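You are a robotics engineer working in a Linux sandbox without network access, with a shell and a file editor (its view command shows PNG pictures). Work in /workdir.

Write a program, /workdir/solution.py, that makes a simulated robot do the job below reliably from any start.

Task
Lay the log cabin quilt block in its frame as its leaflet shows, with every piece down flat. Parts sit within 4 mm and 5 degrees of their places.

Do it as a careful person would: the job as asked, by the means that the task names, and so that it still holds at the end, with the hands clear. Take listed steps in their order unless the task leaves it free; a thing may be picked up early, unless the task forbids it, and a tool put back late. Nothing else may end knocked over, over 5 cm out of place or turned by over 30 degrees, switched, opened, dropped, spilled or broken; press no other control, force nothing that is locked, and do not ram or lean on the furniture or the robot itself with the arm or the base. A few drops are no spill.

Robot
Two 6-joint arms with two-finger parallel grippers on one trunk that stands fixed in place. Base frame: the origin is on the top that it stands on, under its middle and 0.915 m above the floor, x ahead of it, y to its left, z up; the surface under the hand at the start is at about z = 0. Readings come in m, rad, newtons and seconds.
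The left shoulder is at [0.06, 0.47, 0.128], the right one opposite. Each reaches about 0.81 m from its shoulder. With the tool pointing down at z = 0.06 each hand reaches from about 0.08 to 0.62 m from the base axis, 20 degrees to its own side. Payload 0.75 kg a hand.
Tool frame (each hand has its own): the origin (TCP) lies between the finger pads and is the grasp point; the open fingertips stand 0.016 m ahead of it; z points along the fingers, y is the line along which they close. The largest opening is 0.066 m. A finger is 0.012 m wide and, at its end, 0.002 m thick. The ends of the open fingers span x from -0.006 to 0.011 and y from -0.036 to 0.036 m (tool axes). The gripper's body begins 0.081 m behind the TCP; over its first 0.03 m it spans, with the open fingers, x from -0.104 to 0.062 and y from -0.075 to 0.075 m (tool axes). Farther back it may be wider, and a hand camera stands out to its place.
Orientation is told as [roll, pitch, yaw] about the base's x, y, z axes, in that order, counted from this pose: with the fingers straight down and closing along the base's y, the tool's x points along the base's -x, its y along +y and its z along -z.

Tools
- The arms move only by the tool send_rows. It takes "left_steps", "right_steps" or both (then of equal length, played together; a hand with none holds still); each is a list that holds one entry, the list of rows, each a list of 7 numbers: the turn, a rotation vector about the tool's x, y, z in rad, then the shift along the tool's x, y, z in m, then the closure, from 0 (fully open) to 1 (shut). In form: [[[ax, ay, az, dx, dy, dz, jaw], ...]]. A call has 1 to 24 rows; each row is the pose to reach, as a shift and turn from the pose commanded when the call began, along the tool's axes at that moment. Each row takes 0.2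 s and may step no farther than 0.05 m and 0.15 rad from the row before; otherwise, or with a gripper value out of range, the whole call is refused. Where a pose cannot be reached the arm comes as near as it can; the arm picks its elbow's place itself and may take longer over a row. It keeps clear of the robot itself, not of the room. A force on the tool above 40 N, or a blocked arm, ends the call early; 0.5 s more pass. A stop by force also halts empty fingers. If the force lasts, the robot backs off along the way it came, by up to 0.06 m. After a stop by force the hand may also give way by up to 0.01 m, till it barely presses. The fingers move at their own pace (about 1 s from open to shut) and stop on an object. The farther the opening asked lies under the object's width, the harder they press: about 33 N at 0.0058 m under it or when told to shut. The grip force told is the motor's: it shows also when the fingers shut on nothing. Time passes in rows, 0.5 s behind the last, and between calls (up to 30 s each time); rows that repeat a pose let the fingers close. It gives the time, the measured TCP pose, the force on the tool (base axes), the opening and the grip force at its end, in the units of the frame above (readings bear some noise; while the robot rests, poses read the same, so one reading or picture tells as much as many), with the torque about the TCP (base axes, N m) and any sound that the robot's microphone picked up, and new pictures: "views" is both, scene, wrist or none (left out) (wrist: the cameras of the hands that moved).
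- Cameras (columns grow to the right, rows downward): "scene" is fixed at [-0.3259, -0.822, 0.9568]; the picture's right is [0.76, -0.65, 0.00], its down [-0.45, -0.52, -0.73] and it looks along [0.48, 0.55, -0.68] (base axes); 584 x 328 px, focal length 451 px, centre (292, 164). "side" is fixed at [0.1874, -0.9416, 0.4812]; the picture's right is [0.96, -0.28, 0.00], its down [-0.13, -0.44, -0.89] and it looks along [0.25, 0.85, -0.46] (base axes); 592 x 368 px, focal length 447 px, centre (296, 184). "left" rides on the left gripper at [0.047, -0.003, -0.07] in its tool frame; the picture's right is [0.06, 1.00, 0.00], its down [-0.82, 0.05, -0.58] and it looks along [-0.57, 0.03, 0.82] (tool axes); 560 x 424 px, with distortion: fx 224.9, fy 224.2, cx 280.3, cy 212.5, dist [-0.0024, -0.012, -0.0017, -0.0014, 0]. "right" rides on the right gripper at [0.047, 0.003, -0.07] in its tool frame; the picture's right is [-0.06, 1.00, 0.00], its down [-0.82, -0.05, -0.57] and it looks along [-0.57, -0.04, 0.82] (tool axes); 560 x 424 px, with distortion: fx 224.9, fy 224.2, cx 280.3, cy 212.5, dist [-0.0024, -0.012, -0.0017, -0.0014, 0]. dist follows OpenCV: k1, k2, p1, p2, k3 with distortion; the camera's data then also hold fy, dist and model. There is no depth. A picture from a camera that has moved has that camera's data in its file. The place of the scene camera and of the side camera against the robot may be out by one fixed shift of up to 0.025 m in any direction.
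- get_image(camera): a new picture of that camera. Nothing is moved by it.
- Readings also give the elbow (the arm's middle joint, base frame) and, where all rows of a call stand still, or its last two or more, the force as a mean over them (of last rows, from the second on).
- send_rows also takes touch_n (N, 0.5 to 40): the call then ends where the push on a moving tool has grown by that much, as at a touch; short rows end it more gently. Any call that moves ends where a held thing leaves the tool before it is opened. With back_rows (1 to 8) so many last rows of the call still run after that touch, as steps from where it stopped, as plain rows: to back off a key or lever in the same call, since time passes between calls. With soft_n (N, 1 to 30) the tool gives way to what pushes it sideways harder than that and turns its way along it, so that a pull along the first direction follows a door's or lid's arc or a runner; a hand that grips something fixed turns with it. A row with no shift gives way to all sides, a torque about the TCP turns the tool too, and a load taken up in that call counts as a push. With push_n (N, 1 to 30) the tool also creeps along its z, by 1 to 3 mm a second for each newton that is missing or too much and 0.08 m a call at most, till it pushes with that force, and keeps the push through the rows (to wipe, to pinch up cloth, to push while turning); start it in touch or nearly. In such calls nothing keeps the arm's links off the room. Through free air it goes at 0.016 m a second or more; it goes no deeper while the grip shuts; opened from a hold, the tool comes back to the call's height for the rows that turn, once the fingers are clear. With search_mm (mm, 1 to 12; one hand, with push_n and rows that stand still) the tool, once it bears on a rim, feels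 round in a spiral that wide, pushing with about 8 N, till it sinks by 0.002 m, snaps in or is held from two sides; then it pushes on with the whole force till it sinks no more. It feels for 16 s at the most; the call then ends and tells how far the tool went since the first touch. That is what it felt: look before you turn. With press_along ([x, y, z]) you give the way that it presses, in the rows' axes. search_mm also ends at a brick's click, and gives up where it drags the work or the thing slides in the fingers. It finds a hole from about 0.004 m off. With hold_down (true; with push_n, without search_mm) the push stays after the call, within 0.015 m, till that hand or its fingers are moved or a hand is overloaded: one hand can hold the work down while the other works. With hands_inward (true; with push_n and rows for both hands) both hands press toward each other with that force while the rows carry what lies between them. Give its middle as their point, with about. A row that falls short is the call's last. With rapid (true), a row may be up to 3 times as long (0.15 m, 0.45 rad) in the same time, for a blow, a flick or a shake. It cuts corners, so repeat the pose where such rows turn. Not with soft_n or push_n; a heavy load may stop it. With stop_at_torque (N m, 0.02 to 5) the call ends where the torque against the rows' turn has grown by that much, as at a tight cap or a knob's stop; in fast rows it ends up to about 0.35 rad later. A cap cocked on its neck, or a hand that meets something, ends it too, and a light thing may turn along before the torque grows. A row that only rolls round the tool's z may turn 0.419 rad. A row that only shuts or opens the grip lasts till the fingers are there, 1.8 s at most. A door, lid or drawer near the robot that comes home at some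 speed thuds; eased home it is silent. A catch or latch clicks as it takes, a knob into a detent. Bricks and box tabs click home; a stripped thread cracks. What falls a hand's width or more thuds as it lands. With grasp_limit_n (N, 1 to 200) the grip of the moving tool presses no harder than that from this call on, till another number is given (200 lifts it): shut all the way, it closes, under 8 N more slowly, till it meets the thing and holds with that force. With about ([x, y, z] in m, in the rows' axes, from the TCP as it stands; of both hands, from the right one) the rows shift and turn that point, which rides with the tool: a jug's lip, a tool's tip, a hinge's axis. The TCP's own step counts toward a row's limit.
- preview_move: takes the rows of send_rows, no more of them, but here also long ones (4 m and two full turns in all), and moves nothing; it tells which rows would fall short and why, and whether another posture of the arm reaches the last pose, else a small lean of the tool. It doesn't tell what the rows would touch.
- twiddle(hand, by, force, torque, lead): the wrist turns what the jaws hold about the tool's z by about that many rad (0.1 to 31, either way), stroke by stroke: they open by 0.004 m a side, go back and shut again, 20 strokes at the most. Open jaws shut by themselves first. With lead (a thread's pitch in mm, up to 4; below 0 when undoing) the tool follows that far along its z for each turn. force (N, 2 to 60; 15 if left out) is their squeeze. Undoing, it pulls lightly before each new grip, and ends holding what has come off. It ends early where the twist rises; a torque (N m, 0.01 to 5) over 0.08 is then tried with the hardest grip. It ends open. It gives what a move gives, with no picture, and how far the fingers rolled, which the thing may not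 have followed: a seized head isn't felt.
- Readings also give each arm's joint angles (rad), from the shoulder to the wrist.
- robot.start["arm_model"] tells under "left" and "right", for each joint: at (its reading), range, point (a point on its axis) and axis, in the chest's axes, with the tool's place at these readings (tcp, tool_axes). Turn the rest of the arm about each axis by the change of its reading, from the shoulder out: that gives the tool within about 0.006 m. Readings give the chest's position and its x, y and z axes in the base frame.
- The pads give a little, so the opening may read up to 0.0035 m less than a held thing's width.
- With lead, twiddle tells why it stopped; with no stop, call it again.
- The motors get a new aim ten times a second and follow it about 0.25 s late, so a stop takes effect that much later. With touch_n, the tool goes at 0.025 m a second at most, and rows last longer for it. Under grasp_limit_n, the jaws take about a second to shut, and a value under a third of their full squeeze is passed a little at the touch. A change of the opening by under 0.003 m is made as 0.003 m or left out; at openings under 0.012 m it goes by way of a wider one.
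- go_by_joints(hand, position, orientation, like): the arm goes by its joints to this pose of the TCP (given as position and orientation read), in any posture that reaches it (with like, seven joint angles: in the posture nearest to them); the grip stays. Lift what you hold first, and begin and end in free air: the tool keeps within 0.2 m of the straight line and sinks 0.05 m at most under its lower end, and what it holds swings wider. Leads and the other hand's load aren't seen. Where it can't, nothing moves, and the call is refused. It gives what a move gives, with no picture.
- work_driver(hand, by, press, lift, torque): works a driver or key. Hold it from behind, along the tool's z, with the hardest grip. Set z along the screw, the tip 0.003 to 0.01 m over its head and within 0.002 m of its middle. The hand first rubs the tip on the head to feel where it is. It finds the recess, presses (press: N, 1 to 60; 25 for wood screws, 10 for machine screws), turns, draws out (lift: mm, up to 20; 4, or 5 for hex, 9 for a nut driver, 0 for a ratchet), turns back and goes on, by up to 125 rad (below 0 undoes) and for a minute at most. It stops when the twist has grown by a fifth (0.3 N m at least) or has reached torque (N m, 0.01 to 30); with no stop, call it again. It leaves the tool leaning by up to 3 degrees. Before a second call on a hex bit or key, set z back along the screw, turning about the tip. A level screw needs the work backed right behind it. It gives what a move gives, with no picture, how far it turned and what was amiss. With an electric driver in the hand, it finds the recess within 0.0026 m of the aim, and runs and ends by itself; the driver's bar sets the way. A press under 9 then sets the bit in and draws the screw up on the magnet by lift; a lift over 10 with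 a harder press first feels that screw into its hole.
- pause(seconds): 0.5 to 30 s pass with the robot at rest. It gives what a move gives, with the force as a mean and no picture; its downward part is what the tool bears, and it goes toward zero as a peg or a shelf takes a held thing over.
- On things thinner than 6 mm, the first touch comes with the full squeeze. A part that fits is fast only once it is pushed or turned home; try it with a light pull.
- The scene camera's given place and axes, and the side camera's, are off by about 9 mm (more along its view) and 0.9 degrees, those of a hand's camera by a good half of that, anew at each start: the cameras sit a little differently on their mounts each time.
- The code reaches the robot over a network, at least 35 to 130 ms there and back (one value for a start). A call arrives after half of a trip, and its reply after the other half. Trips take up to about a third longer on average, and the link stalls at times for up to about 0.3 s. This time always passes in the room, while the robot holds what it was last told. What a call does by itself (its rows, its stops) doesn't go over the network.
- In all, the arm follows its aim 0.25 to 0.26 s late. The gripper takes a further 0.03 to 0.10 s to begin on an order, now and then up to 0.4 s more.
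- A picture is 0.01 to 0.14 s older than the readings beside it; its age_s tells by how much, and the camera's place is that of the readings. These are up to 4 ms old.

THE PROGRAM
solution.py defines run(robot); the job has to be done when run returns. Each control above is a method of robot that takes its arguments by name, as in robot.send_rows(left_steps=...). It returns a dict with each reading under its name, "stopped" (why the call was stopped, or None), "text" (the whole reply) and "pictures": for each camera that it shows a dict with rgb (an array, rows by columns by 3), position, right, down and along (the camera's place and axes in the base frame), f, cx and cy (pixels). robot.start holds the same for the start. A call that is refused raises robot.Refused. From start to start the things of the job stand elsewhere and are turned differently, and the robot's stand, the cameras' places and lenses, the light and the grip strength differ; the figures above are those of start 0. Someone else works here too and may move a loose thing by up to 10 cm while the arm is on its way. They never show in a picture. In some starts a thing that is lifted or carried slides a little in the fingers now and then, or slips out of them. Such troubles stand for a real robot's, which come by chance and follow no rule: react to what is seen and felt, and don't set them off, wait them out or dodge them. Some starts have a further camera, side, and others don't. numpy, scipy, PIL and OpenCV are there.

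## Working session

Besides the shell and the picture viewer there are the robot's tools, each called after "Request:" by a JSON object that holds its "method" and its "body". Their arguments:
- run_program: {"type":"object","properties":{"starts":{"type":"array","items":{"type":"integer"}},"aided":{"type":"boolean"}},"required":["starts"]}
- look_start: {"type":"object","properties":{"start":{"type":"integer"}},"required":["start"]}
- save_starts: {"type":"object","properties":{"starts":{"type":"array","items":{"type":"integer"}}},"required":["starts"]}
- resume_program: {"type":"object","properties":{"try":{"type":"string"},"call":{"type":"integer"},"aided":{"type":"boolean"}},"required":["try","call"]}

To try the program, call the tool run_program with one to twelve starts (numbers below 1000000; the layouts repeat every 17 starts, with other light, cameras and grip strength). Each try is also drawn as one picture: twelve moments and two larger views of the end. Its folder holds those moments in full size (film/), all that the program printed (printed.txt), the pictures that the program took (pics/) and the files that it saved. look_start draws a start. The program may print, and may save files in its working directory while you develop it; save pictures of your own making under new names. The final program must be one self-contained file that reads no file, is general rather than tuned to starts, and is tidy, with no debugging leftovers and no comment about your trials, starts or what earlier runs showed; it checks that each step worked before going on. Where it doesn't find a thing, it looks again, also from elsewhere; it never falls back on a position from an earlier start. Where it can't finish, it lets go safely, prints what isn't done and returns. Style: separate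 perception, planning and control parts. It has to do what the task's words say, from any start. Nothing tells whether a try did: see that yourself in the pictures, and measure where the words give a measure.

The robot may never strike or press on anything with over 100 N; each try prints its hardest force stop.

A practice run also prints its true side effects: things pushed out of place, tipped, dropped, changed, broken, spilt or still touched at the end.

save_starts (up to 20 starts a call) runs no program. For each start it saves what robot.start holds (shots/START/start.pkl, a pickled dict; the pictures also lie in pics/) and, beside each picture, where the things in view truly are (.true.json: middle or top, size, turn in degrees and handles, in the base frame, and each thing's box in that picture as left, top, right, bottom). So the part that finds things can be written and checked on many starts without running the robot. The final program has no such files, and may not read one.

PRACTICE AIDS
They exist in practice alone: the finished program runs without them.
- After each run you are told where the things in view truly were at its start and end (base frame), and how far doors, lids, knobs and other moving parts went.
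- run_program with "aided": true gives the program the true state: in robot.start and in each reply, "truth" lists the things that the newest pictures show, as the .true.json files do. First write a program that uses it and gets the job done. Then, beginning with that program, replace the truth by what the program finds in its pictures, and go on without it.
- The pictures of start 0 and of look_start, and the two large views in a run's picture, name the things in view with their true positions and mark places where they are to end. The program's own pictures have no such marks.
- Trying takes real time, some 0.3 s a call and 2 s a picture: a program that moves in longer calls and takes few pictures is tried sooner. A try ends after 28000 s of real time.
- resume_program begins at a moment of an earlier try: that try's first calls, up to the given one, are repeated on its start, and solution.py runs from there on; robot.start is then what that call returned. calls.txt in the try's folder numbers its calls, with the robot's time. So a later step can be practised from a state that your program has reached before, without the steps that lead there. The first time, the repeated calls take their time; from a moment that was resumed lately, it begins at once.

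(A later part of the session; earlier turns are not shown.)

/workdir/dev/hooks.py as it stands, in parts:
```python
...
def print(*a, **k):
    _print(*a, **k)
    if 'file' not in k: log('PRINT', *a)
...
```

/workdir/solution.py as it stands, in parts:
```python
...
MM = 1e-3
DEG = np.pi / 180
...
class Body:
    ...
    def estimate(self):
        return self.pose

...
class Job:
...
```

```bash
cd /workdir && ls runs && ls runs/013_start0 && cat runs/013_start0/log.txt | cut -c1-200 | head -150; cat dev/lib.py dev/ov.py dev/c1.py
```

```text
002_start2
003_start3
004_start3
005_start3
006_start0
007_start0
007_start10
007_start3
008_start0
009_start0
010_start0
011_start0
012_start0
012_start1
012_start2
012_start3
012_start4
012_start5
013_start0
013_start10
013_start3
calls.txt
film
film.png
log.txt
ov
pics
printed.txt
replies.pkl
solution.py
[  0     0] RECOVER
[  3     5]   move l [200. 220. 300.] 0 miss [ 0.3 -0.7  0.7  0.1 -0.1 -0.1] calls 1 op 66.0
[  4     8]   move r [190. -50. 250.] 0 miss [ 0.5  0.1  0.6 -0.3  0.1 -0.2] calls 1 op 25.3
[  7     9]   mount right True [ 2.9  7.6  2.8 -0.2  0.1 -0. ]
[  8    11]   move r [190. -50. 250.] 0 miss [ 0.6  0.8 -1.4 -0.2 -0.  -0. ] calls 1 op 65.5
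[  9    11]   follow frame True L1215 e0.99 c1.00 ends[0.99, 1.0, 0.98, 1.0] rel [-12.   -1.    1.5   0.5  -2.   -0.3] chi 2.0 at [ 255.4 -104.8    0. ] -0.5
[  9    11]   find_frame True ['L1215 e0.99 c1.00 ends[0.99, 1.0, 0.98, 1.0]'] (array([ 255.4, -104.8]), np.float64(-0.5))
[  9    11] SURVEY right
[ 10    15]   move r [ 240. -370.  300.] 0 miss [-0.3  0.7  0.1 -0.1  0.  -0.2] calls 1 op 65.5
[ 11    15]   find_piece long purple log True (array([ 370.2, -477.3,   18.8]), np.float64(7.4), np.float64(0.0), np.False_)
[ 11    15]   find_piece short purple log True (array([ 252.6, -311.8,   14.9]), np.float64(7.4), np.float64(0.0), np.False_)
[ 11    15]   find_piece long yellow log True (array([ 364.9, -357.8,   16.4]), np.float64(7.5), np.float64(0.0), np.False_)
[ 11    15]   find_piece short yellow log True (array([ 254.8, -433.1,   15.7]), np.float64(7.6), np.float64(0.0), np.False_)
[ 11    15]   find_piece long green log True (array([ 385.5, -415.7,   21.1]), np.float64(7.5), np.float64(0.0), np.False_)
[ 11    15]   find_piece short green log True (array([ 235.7, -375.2,   18.7]), np.float64(8.7), np.float64(0.0), np.False_)
[ 11    15]   find_piece red hearth square True (array([ 238.7, -495.6,   25.5]), np.float64(7.5), np.float64(0.0), np.False_)
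[ 12    25]   move l [190.  50. 250.] 0 miss [0.7 0.7 0.3 0.1 0.1 0.1] calls 1 op 25.2
[ 15    26]   mount left True [-2.7 -3.2  0.8 -0.4 -0.2  0.2]
[ 16    29]   move l [190.  50. 250.] 0 miss [ 0.5 -0.8 -0.5 -0.  -0.   0.1] calls 1 op 65.6
[ 17    29]   follow frame True L1121 e0.99 c0.96 ends[1.0, 1.0, 0.98, 1.0] rel [ 1.7  0.6 -1.9  0.2  0.8 -0.2] chi 0.5 at [258.2 -99.9   0. ] 0.4
[ 17    29]   find_frame True ['L1121 e0.99 c0.96 ends[1.0, 1.0, 0.98, 1.0]'] (array([258.2, -99.9]), np.float64(0.4))
[ 17    29] SURVEY left
[ 18    33]   move l [200. 220. 300.] 0 miss [ 0.1 -0.8  0.3 -0.1 -0.  -0.1] calls 1 op 65.6
[ 19    33]   find_piece long blue log True (array([256.1, 295.6,  11.8]), np.float64(2.8), np.float64(0.0), np.False_)
[ 19    33]   find_piece short blue log True (array([253.2, 114.1,   8.1]), np.float64(2.8), np.float64(0.0), np.False_)
[ 19    33]   find_piece long pink log True (array([272.6, 176.3,  11. ]), np.float64(2.7), np.float64(0.0), np.False_)
[ 19    33]   find_piece short pink log True (array([300.8, 237.8,  10.1]), np.float64(2.7), np.float64(0.0), np.False_)
[ 19    33] PICK left long blue log
[ 20    42]   move l [181.4 292.   87. ] 3 miss [-0.3 -1.   1.1 -0.  -0.2 -0.1] calls 1 op 40.6
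[ 21    42]   follow long blue log True L507 e0.98 c1.00 ends[0.75, 0.88] rel [-2.2  1.2 -0.2 -0.  -0.1  0.4] chi 0.5 at [257.7 294.6  11.8] 2.6
[ 22    44]   move l [257.7 294.6  45.3] 3 miss [-1.5  1.7  0.2 -0.3  0.1  0. ] calls 1 op 40.6
[ 23    44]   follow long blue log True L569 e0.84 c0.99 ends[1.0] rel [ 0.6  1.9  0.6 -0.1 -0.1  0.1] chi 1.4 at [257.9 293.5  11.8] 1.5
[ 24    46]   move l [257.9 293.5  29.3] 1 miss [ 0.4  0.3  0.4 -0.2 -0.1  0.1] calls 1 op 40.6
[ 26    50]   move l [258.3 293.8  87. ] 2 miss [-0.5  0.7 -0.9  0.2  0.3  0.2] calls 1 op 23.3
[ 26    50] INSERT left long blue log
[ 27    54]   move l [193.9 -15.5  87. ] 0 miss [-0.5  0.5 -0.5  0.3  0.1  0.1] calls 1 op 23.3
[ 28    54]   held L446 e0.65 c0.98 ends[0.85] [-1.   0.2 -1.   0.2  1.  -0.2]
[ 28    54]   follow frame True L723 e0.96 c0.97 ends[0.56, 0.98, 0.97] rel [ 1.2  0.4 -0.3 -0.1  0.   0.1] chi 1.1 at [ 254.  -100.9    0. ] -0.9
[ 29    57]   move l [253.3 -16.8  58. ] -1 miss [ 1.2  0.6 -1.   0.1  0.  -0.1] calls 1 op 23.3
[ 30    57]   held L451 e0.66 c0.98 ends[1.0] [-1.   0.2 -1.1  0.3  1.1 -0.2]
[ 30    57]   follow frame True L220 e0.95 c0.89 ends[0.37] rel [-0.1  0.  -0.2 -0.  -0.   0. ] chi 0.5 at [ 254.1 -101.     0. ] -0.9
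[ 31    61]   move l [256.1 -11.4  43.1] -1 miss [-1.3 -1.5  0.6 -0.4  0.1 -0.1] calls 1 op 23.3
[ 32    61]   held L449 e0.68 c0.98 ends[0.99] [-1.2  0.1 -1.6  0.3  1.5 -0.2]
[ 32    61]   follow frame True L223 e0.92 c0.86 ends[0.38] rel [-0.3  0.3 -0.1 -0.   0.   0. ] chi 0.3 at [ 254.4 -101.2    0. ] -0.9
[ 32    61]   MISFIT along -1.9 outward [-0.2  0.1] up [0.2 1.9]
[ 32    61] LET_GO
[ 33    63] CHECK left long blue log
[ 34    65]   move l [179.2 -11.7  97. ] -1 miss [-0.3  0.1  0.9 -0.2 -0.1 -0. ] calls 1 op 36.4
[ 35    65]   follow frame True L1004 e0.95 c0.92 ends[0.52, 1.0, 0.96, 0.98] rel [ 0.4 -0.3 -0.4  0.1 -0.1  0. ] chi 1.1 at [ 253.9 -101.     0. ] -1.0
[ 35    65]   follow long blue log True L477 e0.99 c1.00 ends[1.0, 1.0] rel [-1.3 -0.1  0.   0.  -0.3 -0.1] chi 0.4 at [253.9 -12.9  23.1] -1.0
[ 35    65]   MISFIT along -0.7 outward [ 0.1 -0. ] up [-0.9  0.1]
[ 35    65] PICK left short blue log
[ 36    68]   move l [191.  111.1  87. ] 3 miss [-1.7 -1.4  0.1 -0.   0.  -0.1] calls 1 op 40.3
[ 37    68]   follow short blue log True L495 e0.98 c0.99 ends[0.62, 0.99] rel [ 4.4 -0.2 -2.7 -0.  -0.   1.5] chi 1.1 at [249.1 112.8  10.7] 1.4
[ 38    70]   move l [249.1 112.8  44.2] 1 miss [-0.6  2.1  0.9  0.1  0.   0.1] calls 1 op 40.3
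[ 39    70]   follow short blue log True L548 e0.82 c0.99 ends[0.87] rel [-0.2 -0.1 -0.4 -0.   0.   0.1] chi 0.7 at [249.3 112.8  11. ] 1.3
[ 41    74]   move l [249.3 112.8  28.5] 1 miss [-0.2 -0.2 -0.1 -0.2  0.  -0. ] calls 2 op 40.3
[ 43    78]   move l [249.1 112.7  87. ] 1 miss [-0.5  1.  -1.1  0.2  0.1  0.1] calls 1 op 23.3
[ 43    78] HAND_ON left short blue log
[ 44    80]   move l [194.7  -8.7  87. ] -1 miss [-0.4  0.9  0.7  0.3  0.2  0.2] calls 1 op 23.3
[ 45    80]   held L448 e0.89 c0.98 ends[0.97] [ 0.4 -0.1  0.2  0.2 -0.4 -0.1]
[ 45    80]   follow frame True L371 e0.94 c1.00 ends[1.0, 0.97, 0.88] rel [-0.3  0.  -0.1 -0.   0.  -0. ] chi 0.7 at [ 253.4 -101.1    0. ] -1.0
[ 46    83]   move l [254.7  -9.7  75.8] -1 miss [-0.  -0.4 -1.3  0.1  0.1 -0. ] calls 1 op 23.3
[ 47    83]   held L448 e0.93 c0.98 ends[0.75] [ 0.1  0.   0.1  0.2 -0.2 -0. ]
[ 47    83]   follow frame True L219 e0.92 c0.96 ends[] rel [ 0.1  0.1  0.1  0.   0.  -0.1] chi 0.5 at [ 253.3 -101.1    0. ] -1.0
[ 48    86]   move l [254.9  -9.8  55.9] -1 miss [-0.9 -0.3  0.7 -0.1  0.1  0.1] calls 1 op 23.3
[ 48    86] LET_GO
[ 49    87] PICK right short blue log
[ 50    91]   move l [200. 220. 300.] 0 miss [-0.9 -0.5 -0.9  0.3  0.2 -0.1] calls 1 op 36.4
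[ 51    96]   move r [191.8  -9.2 112. ] -1 miss [-1.2 -0.   0.5  0.1 -0.1 -0.1] calls 1 op 40.5
[ 52    96]   follow frame True L1263 e0.94 c0.95 ends[0.9, 1.0, 0.91, 1.0, 1.0] rel [-2.3  2.  -0.4  0.3  0.   0.3] chi 1.6 at [ 253.5 -101.3    0. ] -1.0
[ 52    96]   follow short blue log True L468 e0.91 c0.99 ends[0.49, 1.0] rel [-0.3  0.3  0.8  0.1  0.  -0.2] chi 0.9 at [254.4 -10.4  37.9] -0.8
[ 53    98]   move r [254.4 -10.4  71.4] -1 miss [-0.4  0.7  0.8 -0.  -0.2  0.1] calls 1 op 40.5
[ 54    98]   follow frame True L346 e0.94 c0.94 ends[0.89] rel [-0.9 -0.1 -1.3 -0.2  0.   0. ] chi 1.9 at [ 253.7 -101.3    0. ] -0.9
[ 54    98]   follow short blue log True L563 e0.94 c0.99 ends[0.87] rel [ 0.1  0.2  0.  -0.  -0.  -0.1] chi 0.4 at [254.3 -10.4  37.8] -0.6
[ 56   102]   move r [254.3 -10.4  55.3] -1 miss [-0.1  0.6 -0.4  0.1 -0.1 -0.1] calls 2 op 40.5
[ 58   105]   move r [254.2  -9.8  87. ] -1 miss [-0.2 -0.4 -2.6 -0.1 -0.  -0. ] calls 1 op 23.3
[ 58   105] INSERT right short blue log
[ 59   110]   move r [ 168.1 -175.7   87. ] 89 miss [-0.5  0.4 -1.1 -0.1 -0.   0. ] calls 1 op 23.3
[ 60   110]   held L440 e0.97 c0.99 ends[1.0] [13.2 -0.4 -0.9 -1.2  1.2 -0.2]
[ 60   110]   follow frame True L730 e0.94 c0.93 ends[1.0] rel [-0.  -0.5 -0.3 -0.2 -0.   0.1] chi 0.7 at [ 253.7 -101.2    0. ] -1.0
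[ 61   113]   move r [ 169.  -129.1   61.7] 89 miss [-0.9 -1.2  0.6 -0.2 -0.  -0.2] calls 1 op 23.3
[ 62   113]   held L428 e0.88 c0.96 ends[0.6] [11.7 -0.5 -1.7 -0.9  2.3 -0.4]
[ 62   113]   follow frame True L272 e0.97 c0.87 ends[1.0] rel [-0.1 -0.  -0.1 -0.  -0.   0. ] chi 0.4 at [ 253.7 -101.2    0. ] -1.0
[ 63   118]   move r [ 163.4 -124.4   43.2] 89 miss [ 1.9  0.9  0.4  0.3 -0.4 -0.5] calls 1 op 23.3
[ 64   118]   held L432 e0.94 c0.98 ends[0.96] [ 0.7 -0.2 -0.1 -0.4  4.8 -0.2]
[ 64   118]   follow frame True L348 e0.97 c0.96 ends[0.4, 1.0, 0.98] rel [-0.5 -0.5 -0.2 -0.1 -0.1  0.3] chi 0.9 at [ 254.2 -101.2    0. ] -1.3
[ 64   118]   MISFIT along -10.8 outward [ 0.2 -0.1] up [-1.2  5.7]
[ 64   118] PRINT Trying again: the short blue log does not go down.
[ 64   118] RECOVER
[ 64   118] INSERT right short blue log
[ 65   120]   move r [ 168.3 -177.    87. ] 89 miss [-0.   1.2 -0.5 -0.3 -0.1 -0.1] calls 1 op 23.3
[ 66   120]   held L408 e0.98 c0.98 ends[0.98] [ 0.9 -0.2 -0.1 -0.6  4.9 -0.1]
[ 66   120]   follow frame True L735 e0.95 c0.92 ends[0.75, 1.0] rel [-0.2  0.2  0.   0.  -0.  -0.1] chi 0.5 at [ 254.2 -101.2    0. ] -1.2
[ 67   123]   move r [ 169.6 -117.6   61. ] 89 miss [ 0.4  0.9  0.2 -0.1 -0.2  0. ] calls 1 op 23.3
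[ 68   123]   held L400 e0.97 c0.98 ends[0.96] [ 0.9 -0.1 -0.  -0.4  5.  -0.1]
[ 68   123]   follow frame True L408 e0.95 c0.93 ends[1.0] rel [ 0.  0.  0.  0. -0. -0.] chi 0.1 at [ 254.2 -101.2    0. ] -1.2
[ 69   128]   move r [ 164.2 -114.    41.9] 89 miss [ 1.4  0.1 -1.4 -0.3 -0.1  0.1] calls 1 op 23.3
[ 70   128]   held L417 e0.82 c0.99 ends[0.22] None
[ 70   128] PRINT Trying again: the short blue log is not seen in the fingers.
[ 70   128] RECOVER
[ 70   128] INSERT right short blue log
[ 71   131]   move r [ 168.5 -177.4   87. ] 89 miss [-0.3  0.1  0.7 -0.   0.  -0. ] calls 1 op 23.3
[ 72   131]   held L402 e0.91 c0.98 ends[0.73] [ 1.1 -0.1  0.1 -0.6  5.  -0.1]
[ 72   131]   follow frame True L731 e0.96 c0.93 ends[1.0, 1.0] rel [-0.   0.1  0.1 -0.   0.  -0. ] chi 0.2 at [ 254.2 -101.2    0. ] -1.1
[ 73   134]   move r [ 169.7 -117.8   60.8] 89 miss [-0.7  0.8  0.4  0.  -0.2  0. ] calls 1 op 23.3
[ 74   134]   held L399 e0.97 c0.98 ends[0.97] [ 1.  -0.1  0.  -0.3  5.1 -0.1]
[ 74   134]   follow frame True L330 e0.84 c0.90 ends[0.96] rel [ 0.1 -0.1 -0.1 -0.   0.  -0. ] chi 0.4 at [ 254.1 -101.1    0. ] -1.1
[ 75   138]   move r [ 164.1 -114.1   41.8] 89 miss [ 1.7  0.8 -1.1 -0.2 -0.1  0.1] calls 1 op 23.3
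[ 76   138]   held L435 e0.98 c0.98 ends[1.0] [23.6 -0.2 -2.1  1.6  4.6 -0.2]
[ 76   138]   follow frame True L234 e0.98 c0.97 ends[1.0] rel [-0.2 -0.6 -0.1 -0.  -0.   0. ] chi 0.5 at [ 254.4 -100.6    0. ] -1.2
[ 76   138]   MISFIT along 22.9 outward [0.5 0.1] up [ 0.  -0.8]
[ 76   138] LET_GO
[ 77   139] CHECK right short blue log
[ 78   142]   move r [ 165.1 -150.4   97. ] 89 miss [-0.4  0.5 -0.9 -0.  -0.   0.1] calls 1 op 36.4
[ 79   142]   follow frame True L1333 e0.94 c0.92 ends[1.0, 1.0, 0.99, 0.98] rel [ 0.3  1.  -0.1  0.1 -0.  -0.1] chi 1.1 at [ 254.  -101.4    0. ] -1.1
[ 79   142]   follow short blue log False L465 e0.85 c1.00 ends[1.0, 0.13] rel [-0.6 -0.   1.1 -0.1  0.3  0.1] chi 0.7 at [165.9 -88.1  22.7] 89.0
[ 79   142]   find_piece short blue log True (array([ 164.9, -112.2,   23.3]), np.float64(88.8), np.float64(3.8), np.True_)
[ 79   142] PRINT Trying again: the short blue log is not where it was.
[ 79   142] RECOVER
[ 79   142] PICK right short blue log
[ 80   146]   move r [ 163.6 -174.4   96.8] 89 miss [-0.3  0.4 -0.9  0.   0.1 -0. ] calls 1 op 40.3
[ 81   146]   follow frame True L1265 e0.96 c0.91 ends[0.95, 0.99, 0.94, 0.98, 1.0] rel [-0.  -0.2  0.1 -0.  -0.  -0. ] chi 0.7 at [ 254.  -101.3    0. ] -1.1
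[ 81   146]   follow short blue log True L626 e0.98 c0.99 ends[0.57, 0.97] rel [-0.8 -0.8  0.5  1.  -0.9 -0. ] chi 0.6 at [ 165.2 -112.6   21.8] 88.9
[ 82   148]   move r [ 166.9 -111.7   55.3] 89 miss [ 0.9 -1.5 -0.5  0.   0.2 -0. ] calls 1 op 40.3
[ 83   148]   follow frame True L639 e0.94 c0.82 ends[1.0, 0.92, 0.97, 1.0] rel [ 0.1 -0.1 -0.1 -0.   0.   0. ] chi 0.5 at [ 254.  -101.2    0. ] -1.1
[ 83   148]   follow short blue log True L570 e0.95 c0.98 ends[0.37] rel [-0.1  0.  -0.1 -0.   0.1  0. ] chi 0.6 at [ 165.2 -112.3   22. ] 88.8
[ 84   150]   move r [ 166.1 -111.9   39.4] 89 miss [0.7 0.8 0.8 0.1 0.  0.1] calls 1 op 40.3
[ 86   154]   move r [ 166.8 -111.1   87. ] 89 miss [-1.1 -0.5 -1.8 -0.2  0.1 -0.1] calls 1 op 23.5
[ 86   154] INSERT right short blue log
[ 87   156]   move r [ 168.5 -174.6   87. ] 89 miss [-0.1  0.6 -1.4  0.  -0.1  0. ] calls 1 op 23.5
[ 88   156]   held L438 e0.90 c0.97 ends[0.86] [11.6 -0.3 -1.4 -0.4  1.  -0.4]
[ 88   156]   follow frame True L783 e0.91 c0.94 ends[0.2, 1.0] rel [ 0. -0. -0. -0. -0. -0.] chi 0.2 at [ 254.  -101.2    0. ] -1.1
[ 89   159]   move r [ 169.1 -127.3   62.2] 89 miss [-0.4  1.1 -0.5  0.1  0.1  0.1] calls 1 op 23.5
[ 90   159]   held L431 e0.81 c0.98 ends[0.94] [10.7 -0.5 -1.8 -0.6  1.6 -0.6]
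[ 90   159]   follow frame True L358 e0.91 c0.90 ends[0.96] rel [-0.1 -0.1 -0.1 -0.   0.   0. ] chi 0.4 at [ 254.  -101.2    0. ] -1.1
[ 91   163]   move r [ 163.7 -122.9   43.5] 89 miss [ 1.9  0.5  0.1  0.2 -0.1 -0.5] calls 1 op 23.3
[ 92   163]   held L423 e0.96 c0.98 ends[0.96] [ 0.3 -0.2 -0.6 -0.1  4.2 -0. ]
[ 92   163]   follow frame True L351 e0.92 c0.96 ends[0.4, 1.0, 0.74] rel [-0.2 -0.2 -0.   0.   0.   0.2] chi 0.4 at [ 254.3 -101.2    0. ] -1.3
[ 92   163]   MISFIT along -10.4 outward [ 0.3 -0.3] up [-1.6  5.6]
[ 92   163] PRINT Trying again: the short blue log does not go down.
[ 92   163] PRINT Not done, as the short blue log does not go down.  Not laid: short blue log, long pink log, short pink log, long purple log, short purple log, long yellow log, short yellow log, long
[ 94   170]   move r [ 240. -370.  300.] 0 miss [-0.7 -0.2 -0.7 -0.1  0.1 -0.1] calls 2 op 23.3
[ 94   170] cpu 25
import sys,pickle,glob,json,time
for _f in sorted(glob.glob('/workdir/src/[0-9]_*.py')): exec(compile(open(_f).read(),_f,'exec'))
np.set_printoptions(suppress=True,linewidth=200,precision=3)
def read_cam(p): return pose(p['position'],Rotation.from_matrix(np.c_[p['right'],p['down'],p['along']]).as_matrix())
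def draw(pic,bodies,measured=None,z=2,text=''):
    im=np.clip(pic.rgb[...,::-1]*(.6+.4*pic.clear[...,None]),0,255).astype(np.uint8)
    im=cv2.resize(im,None,fx=z,fy=z,interpolation=cv2.INTER_CUBIC)
    e=Edges(pic,bodies,measured or bodies)
    if len(e.point):
        o,s=e.offsets(2)
        for p,a,b,al in zip(e.pixel,o,s,e.alone):
            c=((0,255,0) if al else (255,255,0)) if abs(a)<(1 if al else 2) and b>9 else (0,0,255)
            cv2.circle(im,tuple(np.int32((p+.5)*z*16-8).tolist()),int(z*10),c,-1,cv2.LINE_AA,4)
    im=np.ascontiguousarray(im[::-1,::-1]);cv2.putText(im,text,(5,18),0,.5,(0,255,255),1,cv2.LINE_AA)
    return im
def sheet(ims,path,cols=3):
    ims=list(ims)
    while len(ims)%cols: ims.append(ims[0]*0)
    cv2.imwrite(path,np.vstack([np.hstack(ims[i:i+cols]) for i in range(0,len(ims),cols)]))
import sys,glob,cv2,numpy as np
d=sys.argv[1];fs=[f for c in sys.argv[2:] for f in sorted(glob.glob(f'/workdir/runs/{d}/ov/{int(c):03d}_*.jpg'))]
ims=[cv2.imread(f) for f in fs][:6];cols=2 if len(ims)<=4 else 3
if cols==3: ims=[cv2.resize(i,None,fx=.75,fy=.75,interpolation=cv2.INTER_AREA) for i in ims]
if len(ims)==1: cols=1
while len(ims)%cols: ims.append(ims[0]*0)
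cv2.imwrite('/workdir/v/o.jpg',np.vstack([np.hstack(ims[i:i+cols]) for i in range(0,len(ims),cols)]),[1,92])
# replay run 012 through the filter: how far does each picture move the hand relative to the frame?
exec(open('/workdir/dev/lib.py').read())
U=np.array([MM]*3+[DEG]*3); A=[]
for st in eval(sys.argv[1]):
    start,out=pickle.load(open(f'runs/012_start{st}/out.pkl','rb'))
    cals={sd:Calibration(Chain(start,sd)) for sd in ('left','right')}; sc=Scene(list(cals.values()))
    for side in ('left','right'):
        cam=HandCamera(start,cals[side]); rs=[o for o in out if o['side']==side]
        ok=cam.calibrate([o['r'] for o in rs if o['tag']=='cal'])
        for i,o in enumerate(rs[1:]):
            t=time.time(); p=cam.picture(o['r']); sc.enter(p)
            if i==0: print(st,side,ok,sc.find_frame(p),sc.frame.pose[:2,3],round(time.time()-t,2)); continue
            a=inv(sc.frame.pose)@p.tool; r=sc.follow_frame(p); d=difference(inv(sc.frame.pose)@p.tool,a)/U
            s=Fit(sc.belief,p,[sc.frame],[sc.frame]).support(sc.frame)
            if i<5 or not r or abs(d[:3]).max()>1.2: print('  ',i,r,d.round(2),f'{s.length:.0f} {s.edges:.2f} {time.time()-t:.2f}')
            if i>3: A.append(d)
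        print('  ',cals[side].estimate*1000)
print(np.sqrt((np.array(A)**2).mean(0)))
```

```bash
cd /workdir && python3 dev/ov.py 013_start0 54 60 62 64 && ls runs/013_start0/pics | head -50
```

```text
000_left.json
000_left.png
000_right.json
000_right.png
000_scene.json
000_scene.png
000_side.json
000_side.png
006_right.json
006_right.png
008_right.json
008_right.png
010_right.json
010_right.png
013_right.json
013_right.png
016_left.json
016_left.png
018_left.json
018_left.png
020_left.json
020_left.png
023_left.json
023_left.png
026_left.json
026_left.png
028_left.json
028_left.png
035_left.json
035_left.png
037_left.json
037_left.png
040_left.json
040_left.png
043_left.json
043_left.png
046_left.json
046_left.png
048_left.json
048_left.png
056_left.json
056_left.png
058_left.json
058_left.png
065_right.json
065_right.png
068_right.json
068_right.png
076_right.json
076_right.png
```

View /workdir/v/o.jpg

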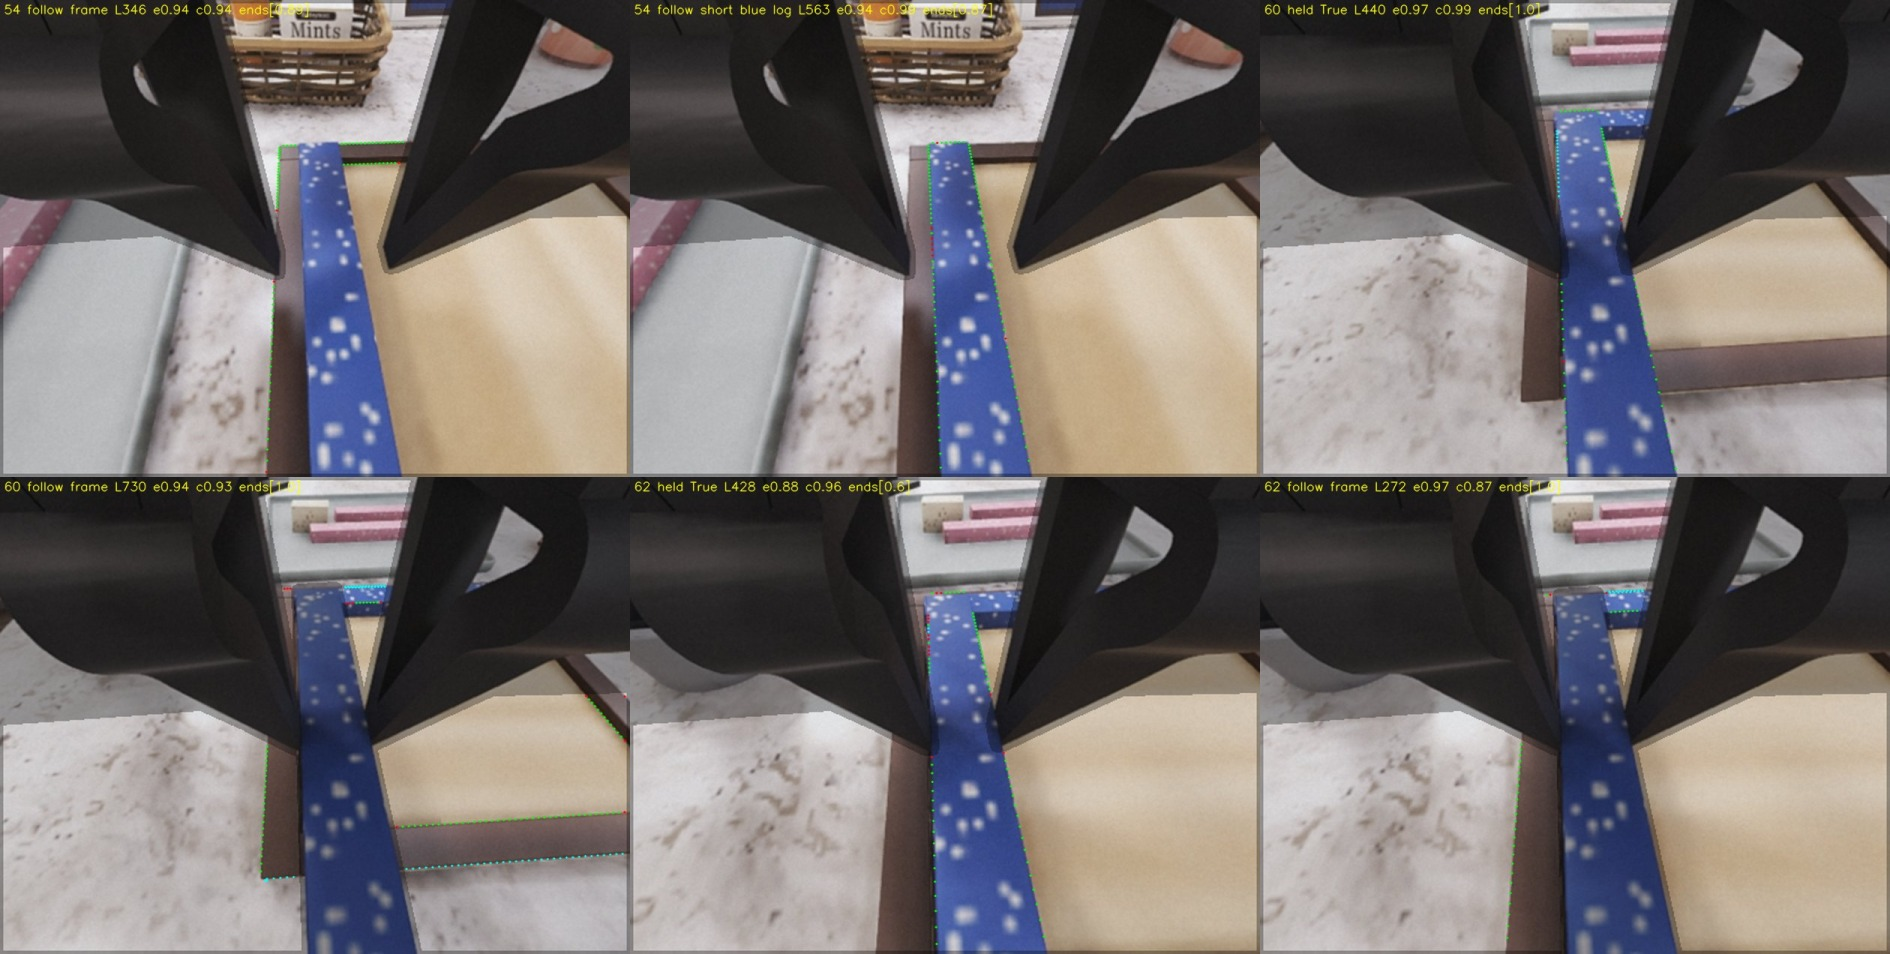

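```bash
cd /workdir && python3 -c "
import cv2,numpy as np,glob
fs=['runs/013_start0/pics/020_left.png','runs/013_start0/pics/037_left.png','runs/013_start0/pics/013_right.png','runs/013_start10/pics/037_left.png','runs/013_start3/pics/037_left.png','runs/013_start3/pics/013_right.png']
import os
print([os.path.exists(f) for f in fs]); print(sorted(os.listdir('runs/013_start10/pics'))[8::2]); print(sorted(os.listdir('runs/013_start3/pics'))[8::2])
"; python3 dev/ov.py 013_start0 21 37 39; ls runs/00[6-9]* runs/01[01]* | head -80
```

```text
[True, True, True, True, False, True]
['006_right.json', '008_right.json', '010_right.json', '013_right.json', '016_left.json', '018_left.json', '020_left.json', '023_left.json', '026_left.json', '028_left.json', '035_left.json', '037_left.json', '040_left.json', '043_left.json', '046_left.json', '048_left.json', '055_left.json', '057_left.json', '060_left.json', '063_left.json', '067_right.json', '070_right.json', '072_right.json', '075_right.json', '077_right.json', '080_right.json', '083_right.json', '085_right.json', '088_right.json', '090_right.json', '092_right.json', '095_right.json', '097_right.json', '101_left.json', '103_left.json', '106_left.json', '108_left.json', '110_left.json', '113_left.json']
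['006_right.json', '008_right.json', '011_right.json', '013_right.json', '016_left.json', '018_left.json', '020_left.json', '023_left.json', '026_left.json', '028_left.json', '036_left.json', '039_left.json', '042_left.json', '045_left.json', '048_left.json', '050_left.json', '053_left.json', '055_left.json', '058_left.json', '068_left.json', '070_left.json', '073_left.json', '079_left.json', '083_left.json', '089_right.json', '091_right.json', '098_right.json', '103_right.json', '105_right.json', '107_right.json', '111_right.json', '113_right.json', '116_right.json', '120_right.json', '123_right.json', '125_right.json']
runs/006_start0:
calls.txt
film
film.png
out.pkl
pics
printed.txt
solution.py

runs/007_start0:
calls.txt
film
film.png
out.pkl
pics
printed.txt
solution.py

runs/007_start10:
calls.txt
film
film.png
out.pkl
pics
printed.txt
solution.py

runs/007_start3:
calls.txt
film
film.png
out.pkl
pics
printed.txt
solution.py

runs/008_start0:
calls.txt
film
film.png
log.txt
pics
printed.txt
replies.pkl
solution.py

runs/009_start0:
calls.txt
film
film.png
log.txt
out.pkl
pics
printed.txt
solution.py

runs/010_start0:
calls.txt
film
film.png
log.txt
pics
printed.txt
solution.py

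runs/011_start0:
calls.txt
film
film.png
log.txt
ov
pics
printed.txt
replies.pkl
solution.py
```

View /workdir/v/o.jpg

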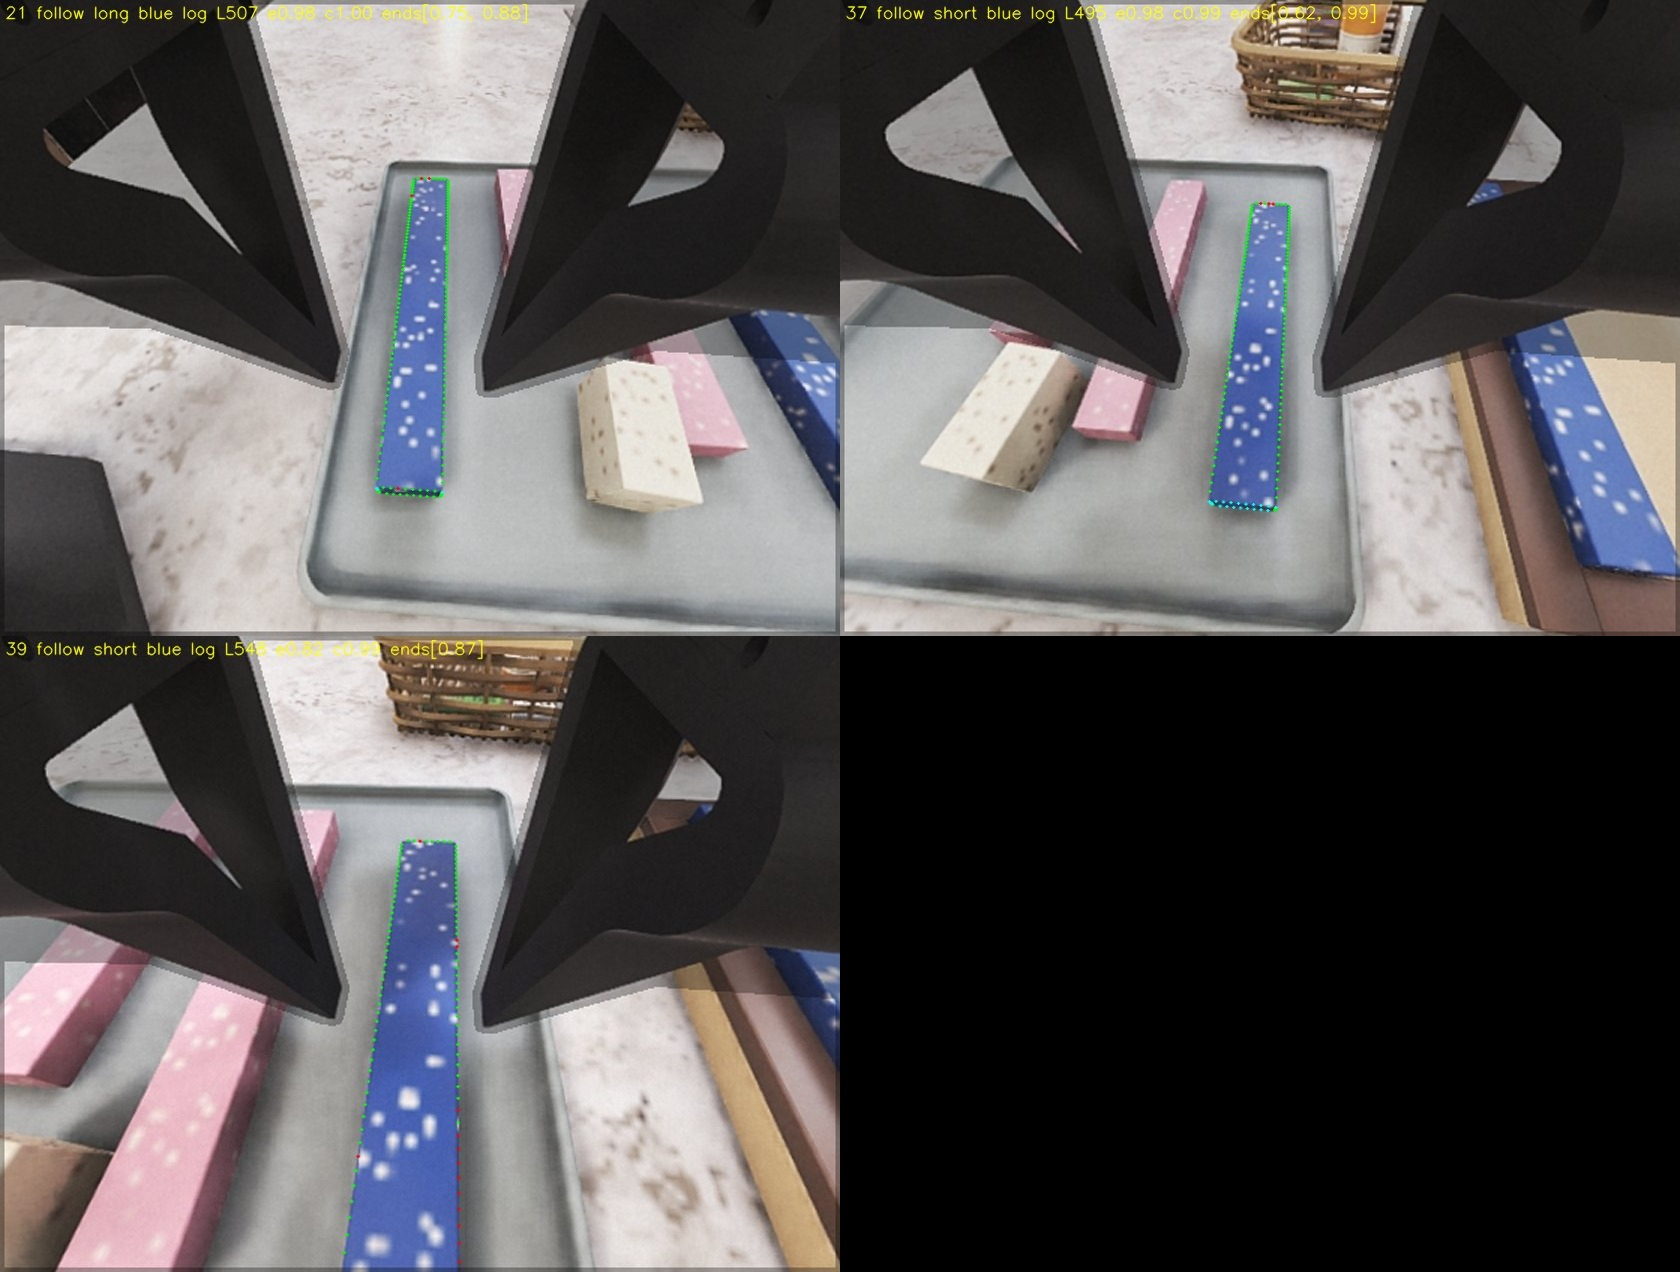

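```bash
cd /workdir && df -h . | tail -1 && du -sh runs && for s in 0 3 10; do ls runs/013_start$s/pics/*.png | wc -l; python3 -c "
import pickle
st,r=pickle.load(open('runs/013_start$s/replies.pkl','rb'))
print([i+1 for i,(n,x) in enumerate(r) if n=='get_image'])"; ls runs/013_start$s/pics/*.png | xargs -n1 basename | tr '\n' ' '; echo; done; head -20 runs/013_start0/calls.txt; cat runs/013_start0/pics/013_right.json | head -c 900
```

```text
/dev/vda        252G  2.1G   80G   3% /
579M	runs
39
[5, 7, 9, 11, 13, 15, 17, 19, 21, 23, 28, 30, 32, 35, 37, 39, 45, 47, 52, 54, 60, 62, 64, 66, 68, 70, 72, 74, 76, 79, 81, 83, 88, 90, 92]
000_left.png 000_right.png 000_scene.png 000_side.png 006_right.png 008_right.png 010_right.png 013_right.png 016_left.png 018_left.png 020_left.png 023_left.png 026_left.png 028_left.png 035_left.png 037_left.png 040_left.png 043_left.png 046_left.png 048_left.png 056_left.png 058_left.png 065_right.png 068_right.png 076_right.png 078_right.png 081_right.png 083_right.png 085_right.png 088_right.png 090_right.png 092_right.png 095_right.png 098_right.png 101_right.png 103_right.png 109_right.png 111_right.png 114_right.png 
40
[5, 7, 9, 11, 13, 15, 17, 19, 21, 23, 29, 32, 34, 37, 39, 41, 43, 45, 47, 55, 57, 59, 64, 67, 72, 74, 79, 83, 85, 87, 90, 92, 94, 98, 100, 102]
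000_left.png 000_right.png 000_scene.png 000_side.png 006_right.png 008_right.png 011_right.png 013_right.png 016_left.png 018_left.png 020_left.png 023_left.png 026_left.png 028_left.png 036_left.png 039_left.png 042_left.png 045_left.png 048_left.png 050_left.png 053_left.png 055_left.png 058_left.png 068_left.png 070_left.png 073_left.png 079_left.png 083_left.png 089_right.png 091_right.png 098_right.png 103_right.png 105_right.png 107_right.png 111_right.png 113_right.png 116_right.png 120_right.png 123_right.png 125_right.png 
43
[5, 7, 9, 11, 13, 15, 17, 19, 21, 23, 28, 30, 32, 35, 37, 39, 44, 46, 48, 51, 54, 56, 58, 60, 62, 64, 66, 68, 70, 72, 74, 76, 78, 81, 83, 85, 87, 89, 91]
000_left.png 000_right.png 000_scene.png 000_side.png 006_right.png 008_right.png 010_right.png 013_right.png 016_left.png 018_left.png 020_left.png 023_left.png 026_left.png 028_left.png 035_left.png 037_left.png 040_left.png 043_left.png 046_left.png 048_left.png 055_left.png 057_left.png 060_left.png 063_left.png 067_right.png 070_right.png 072_right.png 075_right.png 077_right.png 080_right.png 083_right.png 085_right.png 088_right.png 090_right.png 092_right.png 095_right.png 097_right.png 101_left.png 103_left.png 106_left.png 108_left.png 110_left.png 113_left.png 
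1 0.9 s go_by_joints
2 1.7 s go_by_joints
3 4.8 s send_rows
4 7.6 s send_rows
5 7.6 s get_image
6 8.8 s send_rows
7 8.8 s get_image
8 10.9 s send_rows
9 11.0 s get_image
10 15.4 s send_rows
11 15.5 s get_image
12 24.9 s send_rows
13 25.0 s get_image
14 26.3 s send_rows
15 26.4 s get_image
16 28.7 s send_rows
17 28.8 s get_image
18 32.7 s send_rows
19 32.7 s get_image
20 41.5 s send_rows
{"position": [0.1961, -0.366, 0.3714], "right": [0.0465, 0.9989, 0.0106], "down": [0.8355, -0.0448, 0.5476], "along": [0.5475, -0.0167, -0.8366], "f": 224.9, "cx": 280.3, "cy": 212.5, "fy": 224.2, "dist": [-0.0024, -0.012, -0.0017, -0.0014, 0], "model": "radial", "age_s": 0.034}
```

```bash
cd /workdir && cat >> dev/lib.py <<'EOF'
U=np.array([MM]*3+[DEG]*3)
import os
class Replay:
    class Refused(Exception): pass
    def __init__(s,run):
        d=f'/workdir/runs/{run}'; s.start,s.replies=pickle.load(open(d+'/replies.pkl','rb')); s.n=0
        pngs=[f for f in sorted(glob.glob(d+'/pics/*.png'),key=lambda f:int(os.path.basename(f).split('_')[0])) if not os.path.basename(f).startswith('000_')]
        s.png=dict(zip([i for i,(n,_) in enumerate(s.replies) if n=='get_image'],pngs))
    def reply(s,i):
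        n,r=s.replies[i]
        if n=='get_image': r={**r,'pictures':{c:{**p,'rgb':cv2.imread(s.png[i])[...,::-1].copy()} for c,p in r['pictures'].items()}}
        return r
    def __getattr__(s,name):
        def f(**k):
            if s.n>=len(s.replies) or s.replies[s.n][0]!=name: raise KeyboardInterrupt(f'diverged at {s.n}')
            s.n+=1; return s.reply(s.n-1)
        return f
_cache={}
def snaps(run):
    if run not in _cache: _cache[run]=Replay(run),pickle.load(open(f'/workdir/runs/{run}/snaps.pkl','rb'))
    return _cache[run]
def restore(run,call,after=False):
    """job, hand, picture as they were when the picture of this call came in (after: when the next move began)"""
    rb,ss=snaps(run); s=ss[call,after]; job=Job(rb); sc=job.scene
    for h,(est,mount,white,reply) in zip(job.hands,s['hands']):
        h.arm.calibration.estimate=est.copy(); h.camera.mount=mount; h.camera.white=white; h.arm.reply=rb.start if reply<0 else rb.replies[reply][1]
    for b,(p,on,laid) in zip([sc.frame]+sc.pieces,s['bodies']):
        b.pose=p
        if b is not sc.frame: b.on_frame,b.laid=on,laid
    sc.belief.covariance=s['cov'].copy(); hand=job.hands[s['hand']]
    if s['held'] is not None: sc.held=sc.pieces[s['held']]; job.holder=job.hands[s['holder']]; job.grip=s['grip']
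    pic=hand.camera.picture({**hand.arm.reply,'pictures':rb.reply(call-1)['pictures']})
    return job,hand,pic
EOF
cat > dev/snap.py <<'EOF'
# replays runs with their own solution.py and saves the state at each picture
exec(open('/workdir/dev/lib.py').read())
import tempfile,io,contextlib
for run in sys.argv[1:]:
    rb=Replay(run); os.chdir(tempfile.mkdtemp()); G={}
    exec(compile(open(f'/workdir/runs/{run}/solution.py').read(),'solution.py','exec'),G); G['_save']=lambda *a,**k:None
    out={}; S={}
    def state(job,hand):
        sc=job.scene; idx=lambda r:-1 if r is rb.start else next(i for i,(n,x) in enumerate(rb.replies) if x is r)
        return dict(hands=[(h.arm.calibration.estimate.copy(),h.camera.mount,h.camera.white,idx(h.arm.reply)) for h in job.hands],
            bodies=[(b.pose,b.on_frame,getattr(b,'laid',0)) for b in [sc.frame]+sc.pieces],cov=sc.belief.covariance.copy(),hand=job.hands.index(hand),
            held=sc.held and sc.pieces.index(sc.held),holder=job.holder and job.hands.index(job.holder),grip=job.grip)
    def wrap_(cls,name,f):
        old=getattr(cls,name); setattr(cls,name,lambda *a,**k:f(old,*a,**k))
    def flush():
        if S.get('open'): out[S['open'],True]=state(S['job'],S['hand']); S['open']=None
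    def picture(old,job,hand,*a,**k): flush(); S.update(job=job,hand=hand); return old(job,hand,*a,**k)
    def enter(old,sc,pic): old(sc,pic); out[rb.n,False]=state(S['job'],S['hand']); S['open']=rb.n
    def call(old,*a,**k): flush(); return old(*a,**k)
    wrap_(G['Job'],'picture',picture); wrap_(G['Scene'],'enter',enter); wrap_(G['Arm'],'_call',call)
    try:
        with contextlib.redirect_stdout(io.StringIO()): G['_run'](rb)
    except KeyboardInterrupt as e: print(e)
    print(run,rb.n,len(rb.replies),len(out)); pickle.dump(out,open(f'/workdir/runs/{run}/snaps.pkl','wb'))
EOF
export OMP_NUM_THREADS=1; time (python3 dev/snap.py 013_start0 013_start3 & python3 dev/snap.py 013_start10; wait)
```

```text
013_start10 92 92 70
013_start0 94 94 62
013_start3 103 103 64
real	0m55.311s
user	1m45.711s
sys	0m0.620s
```

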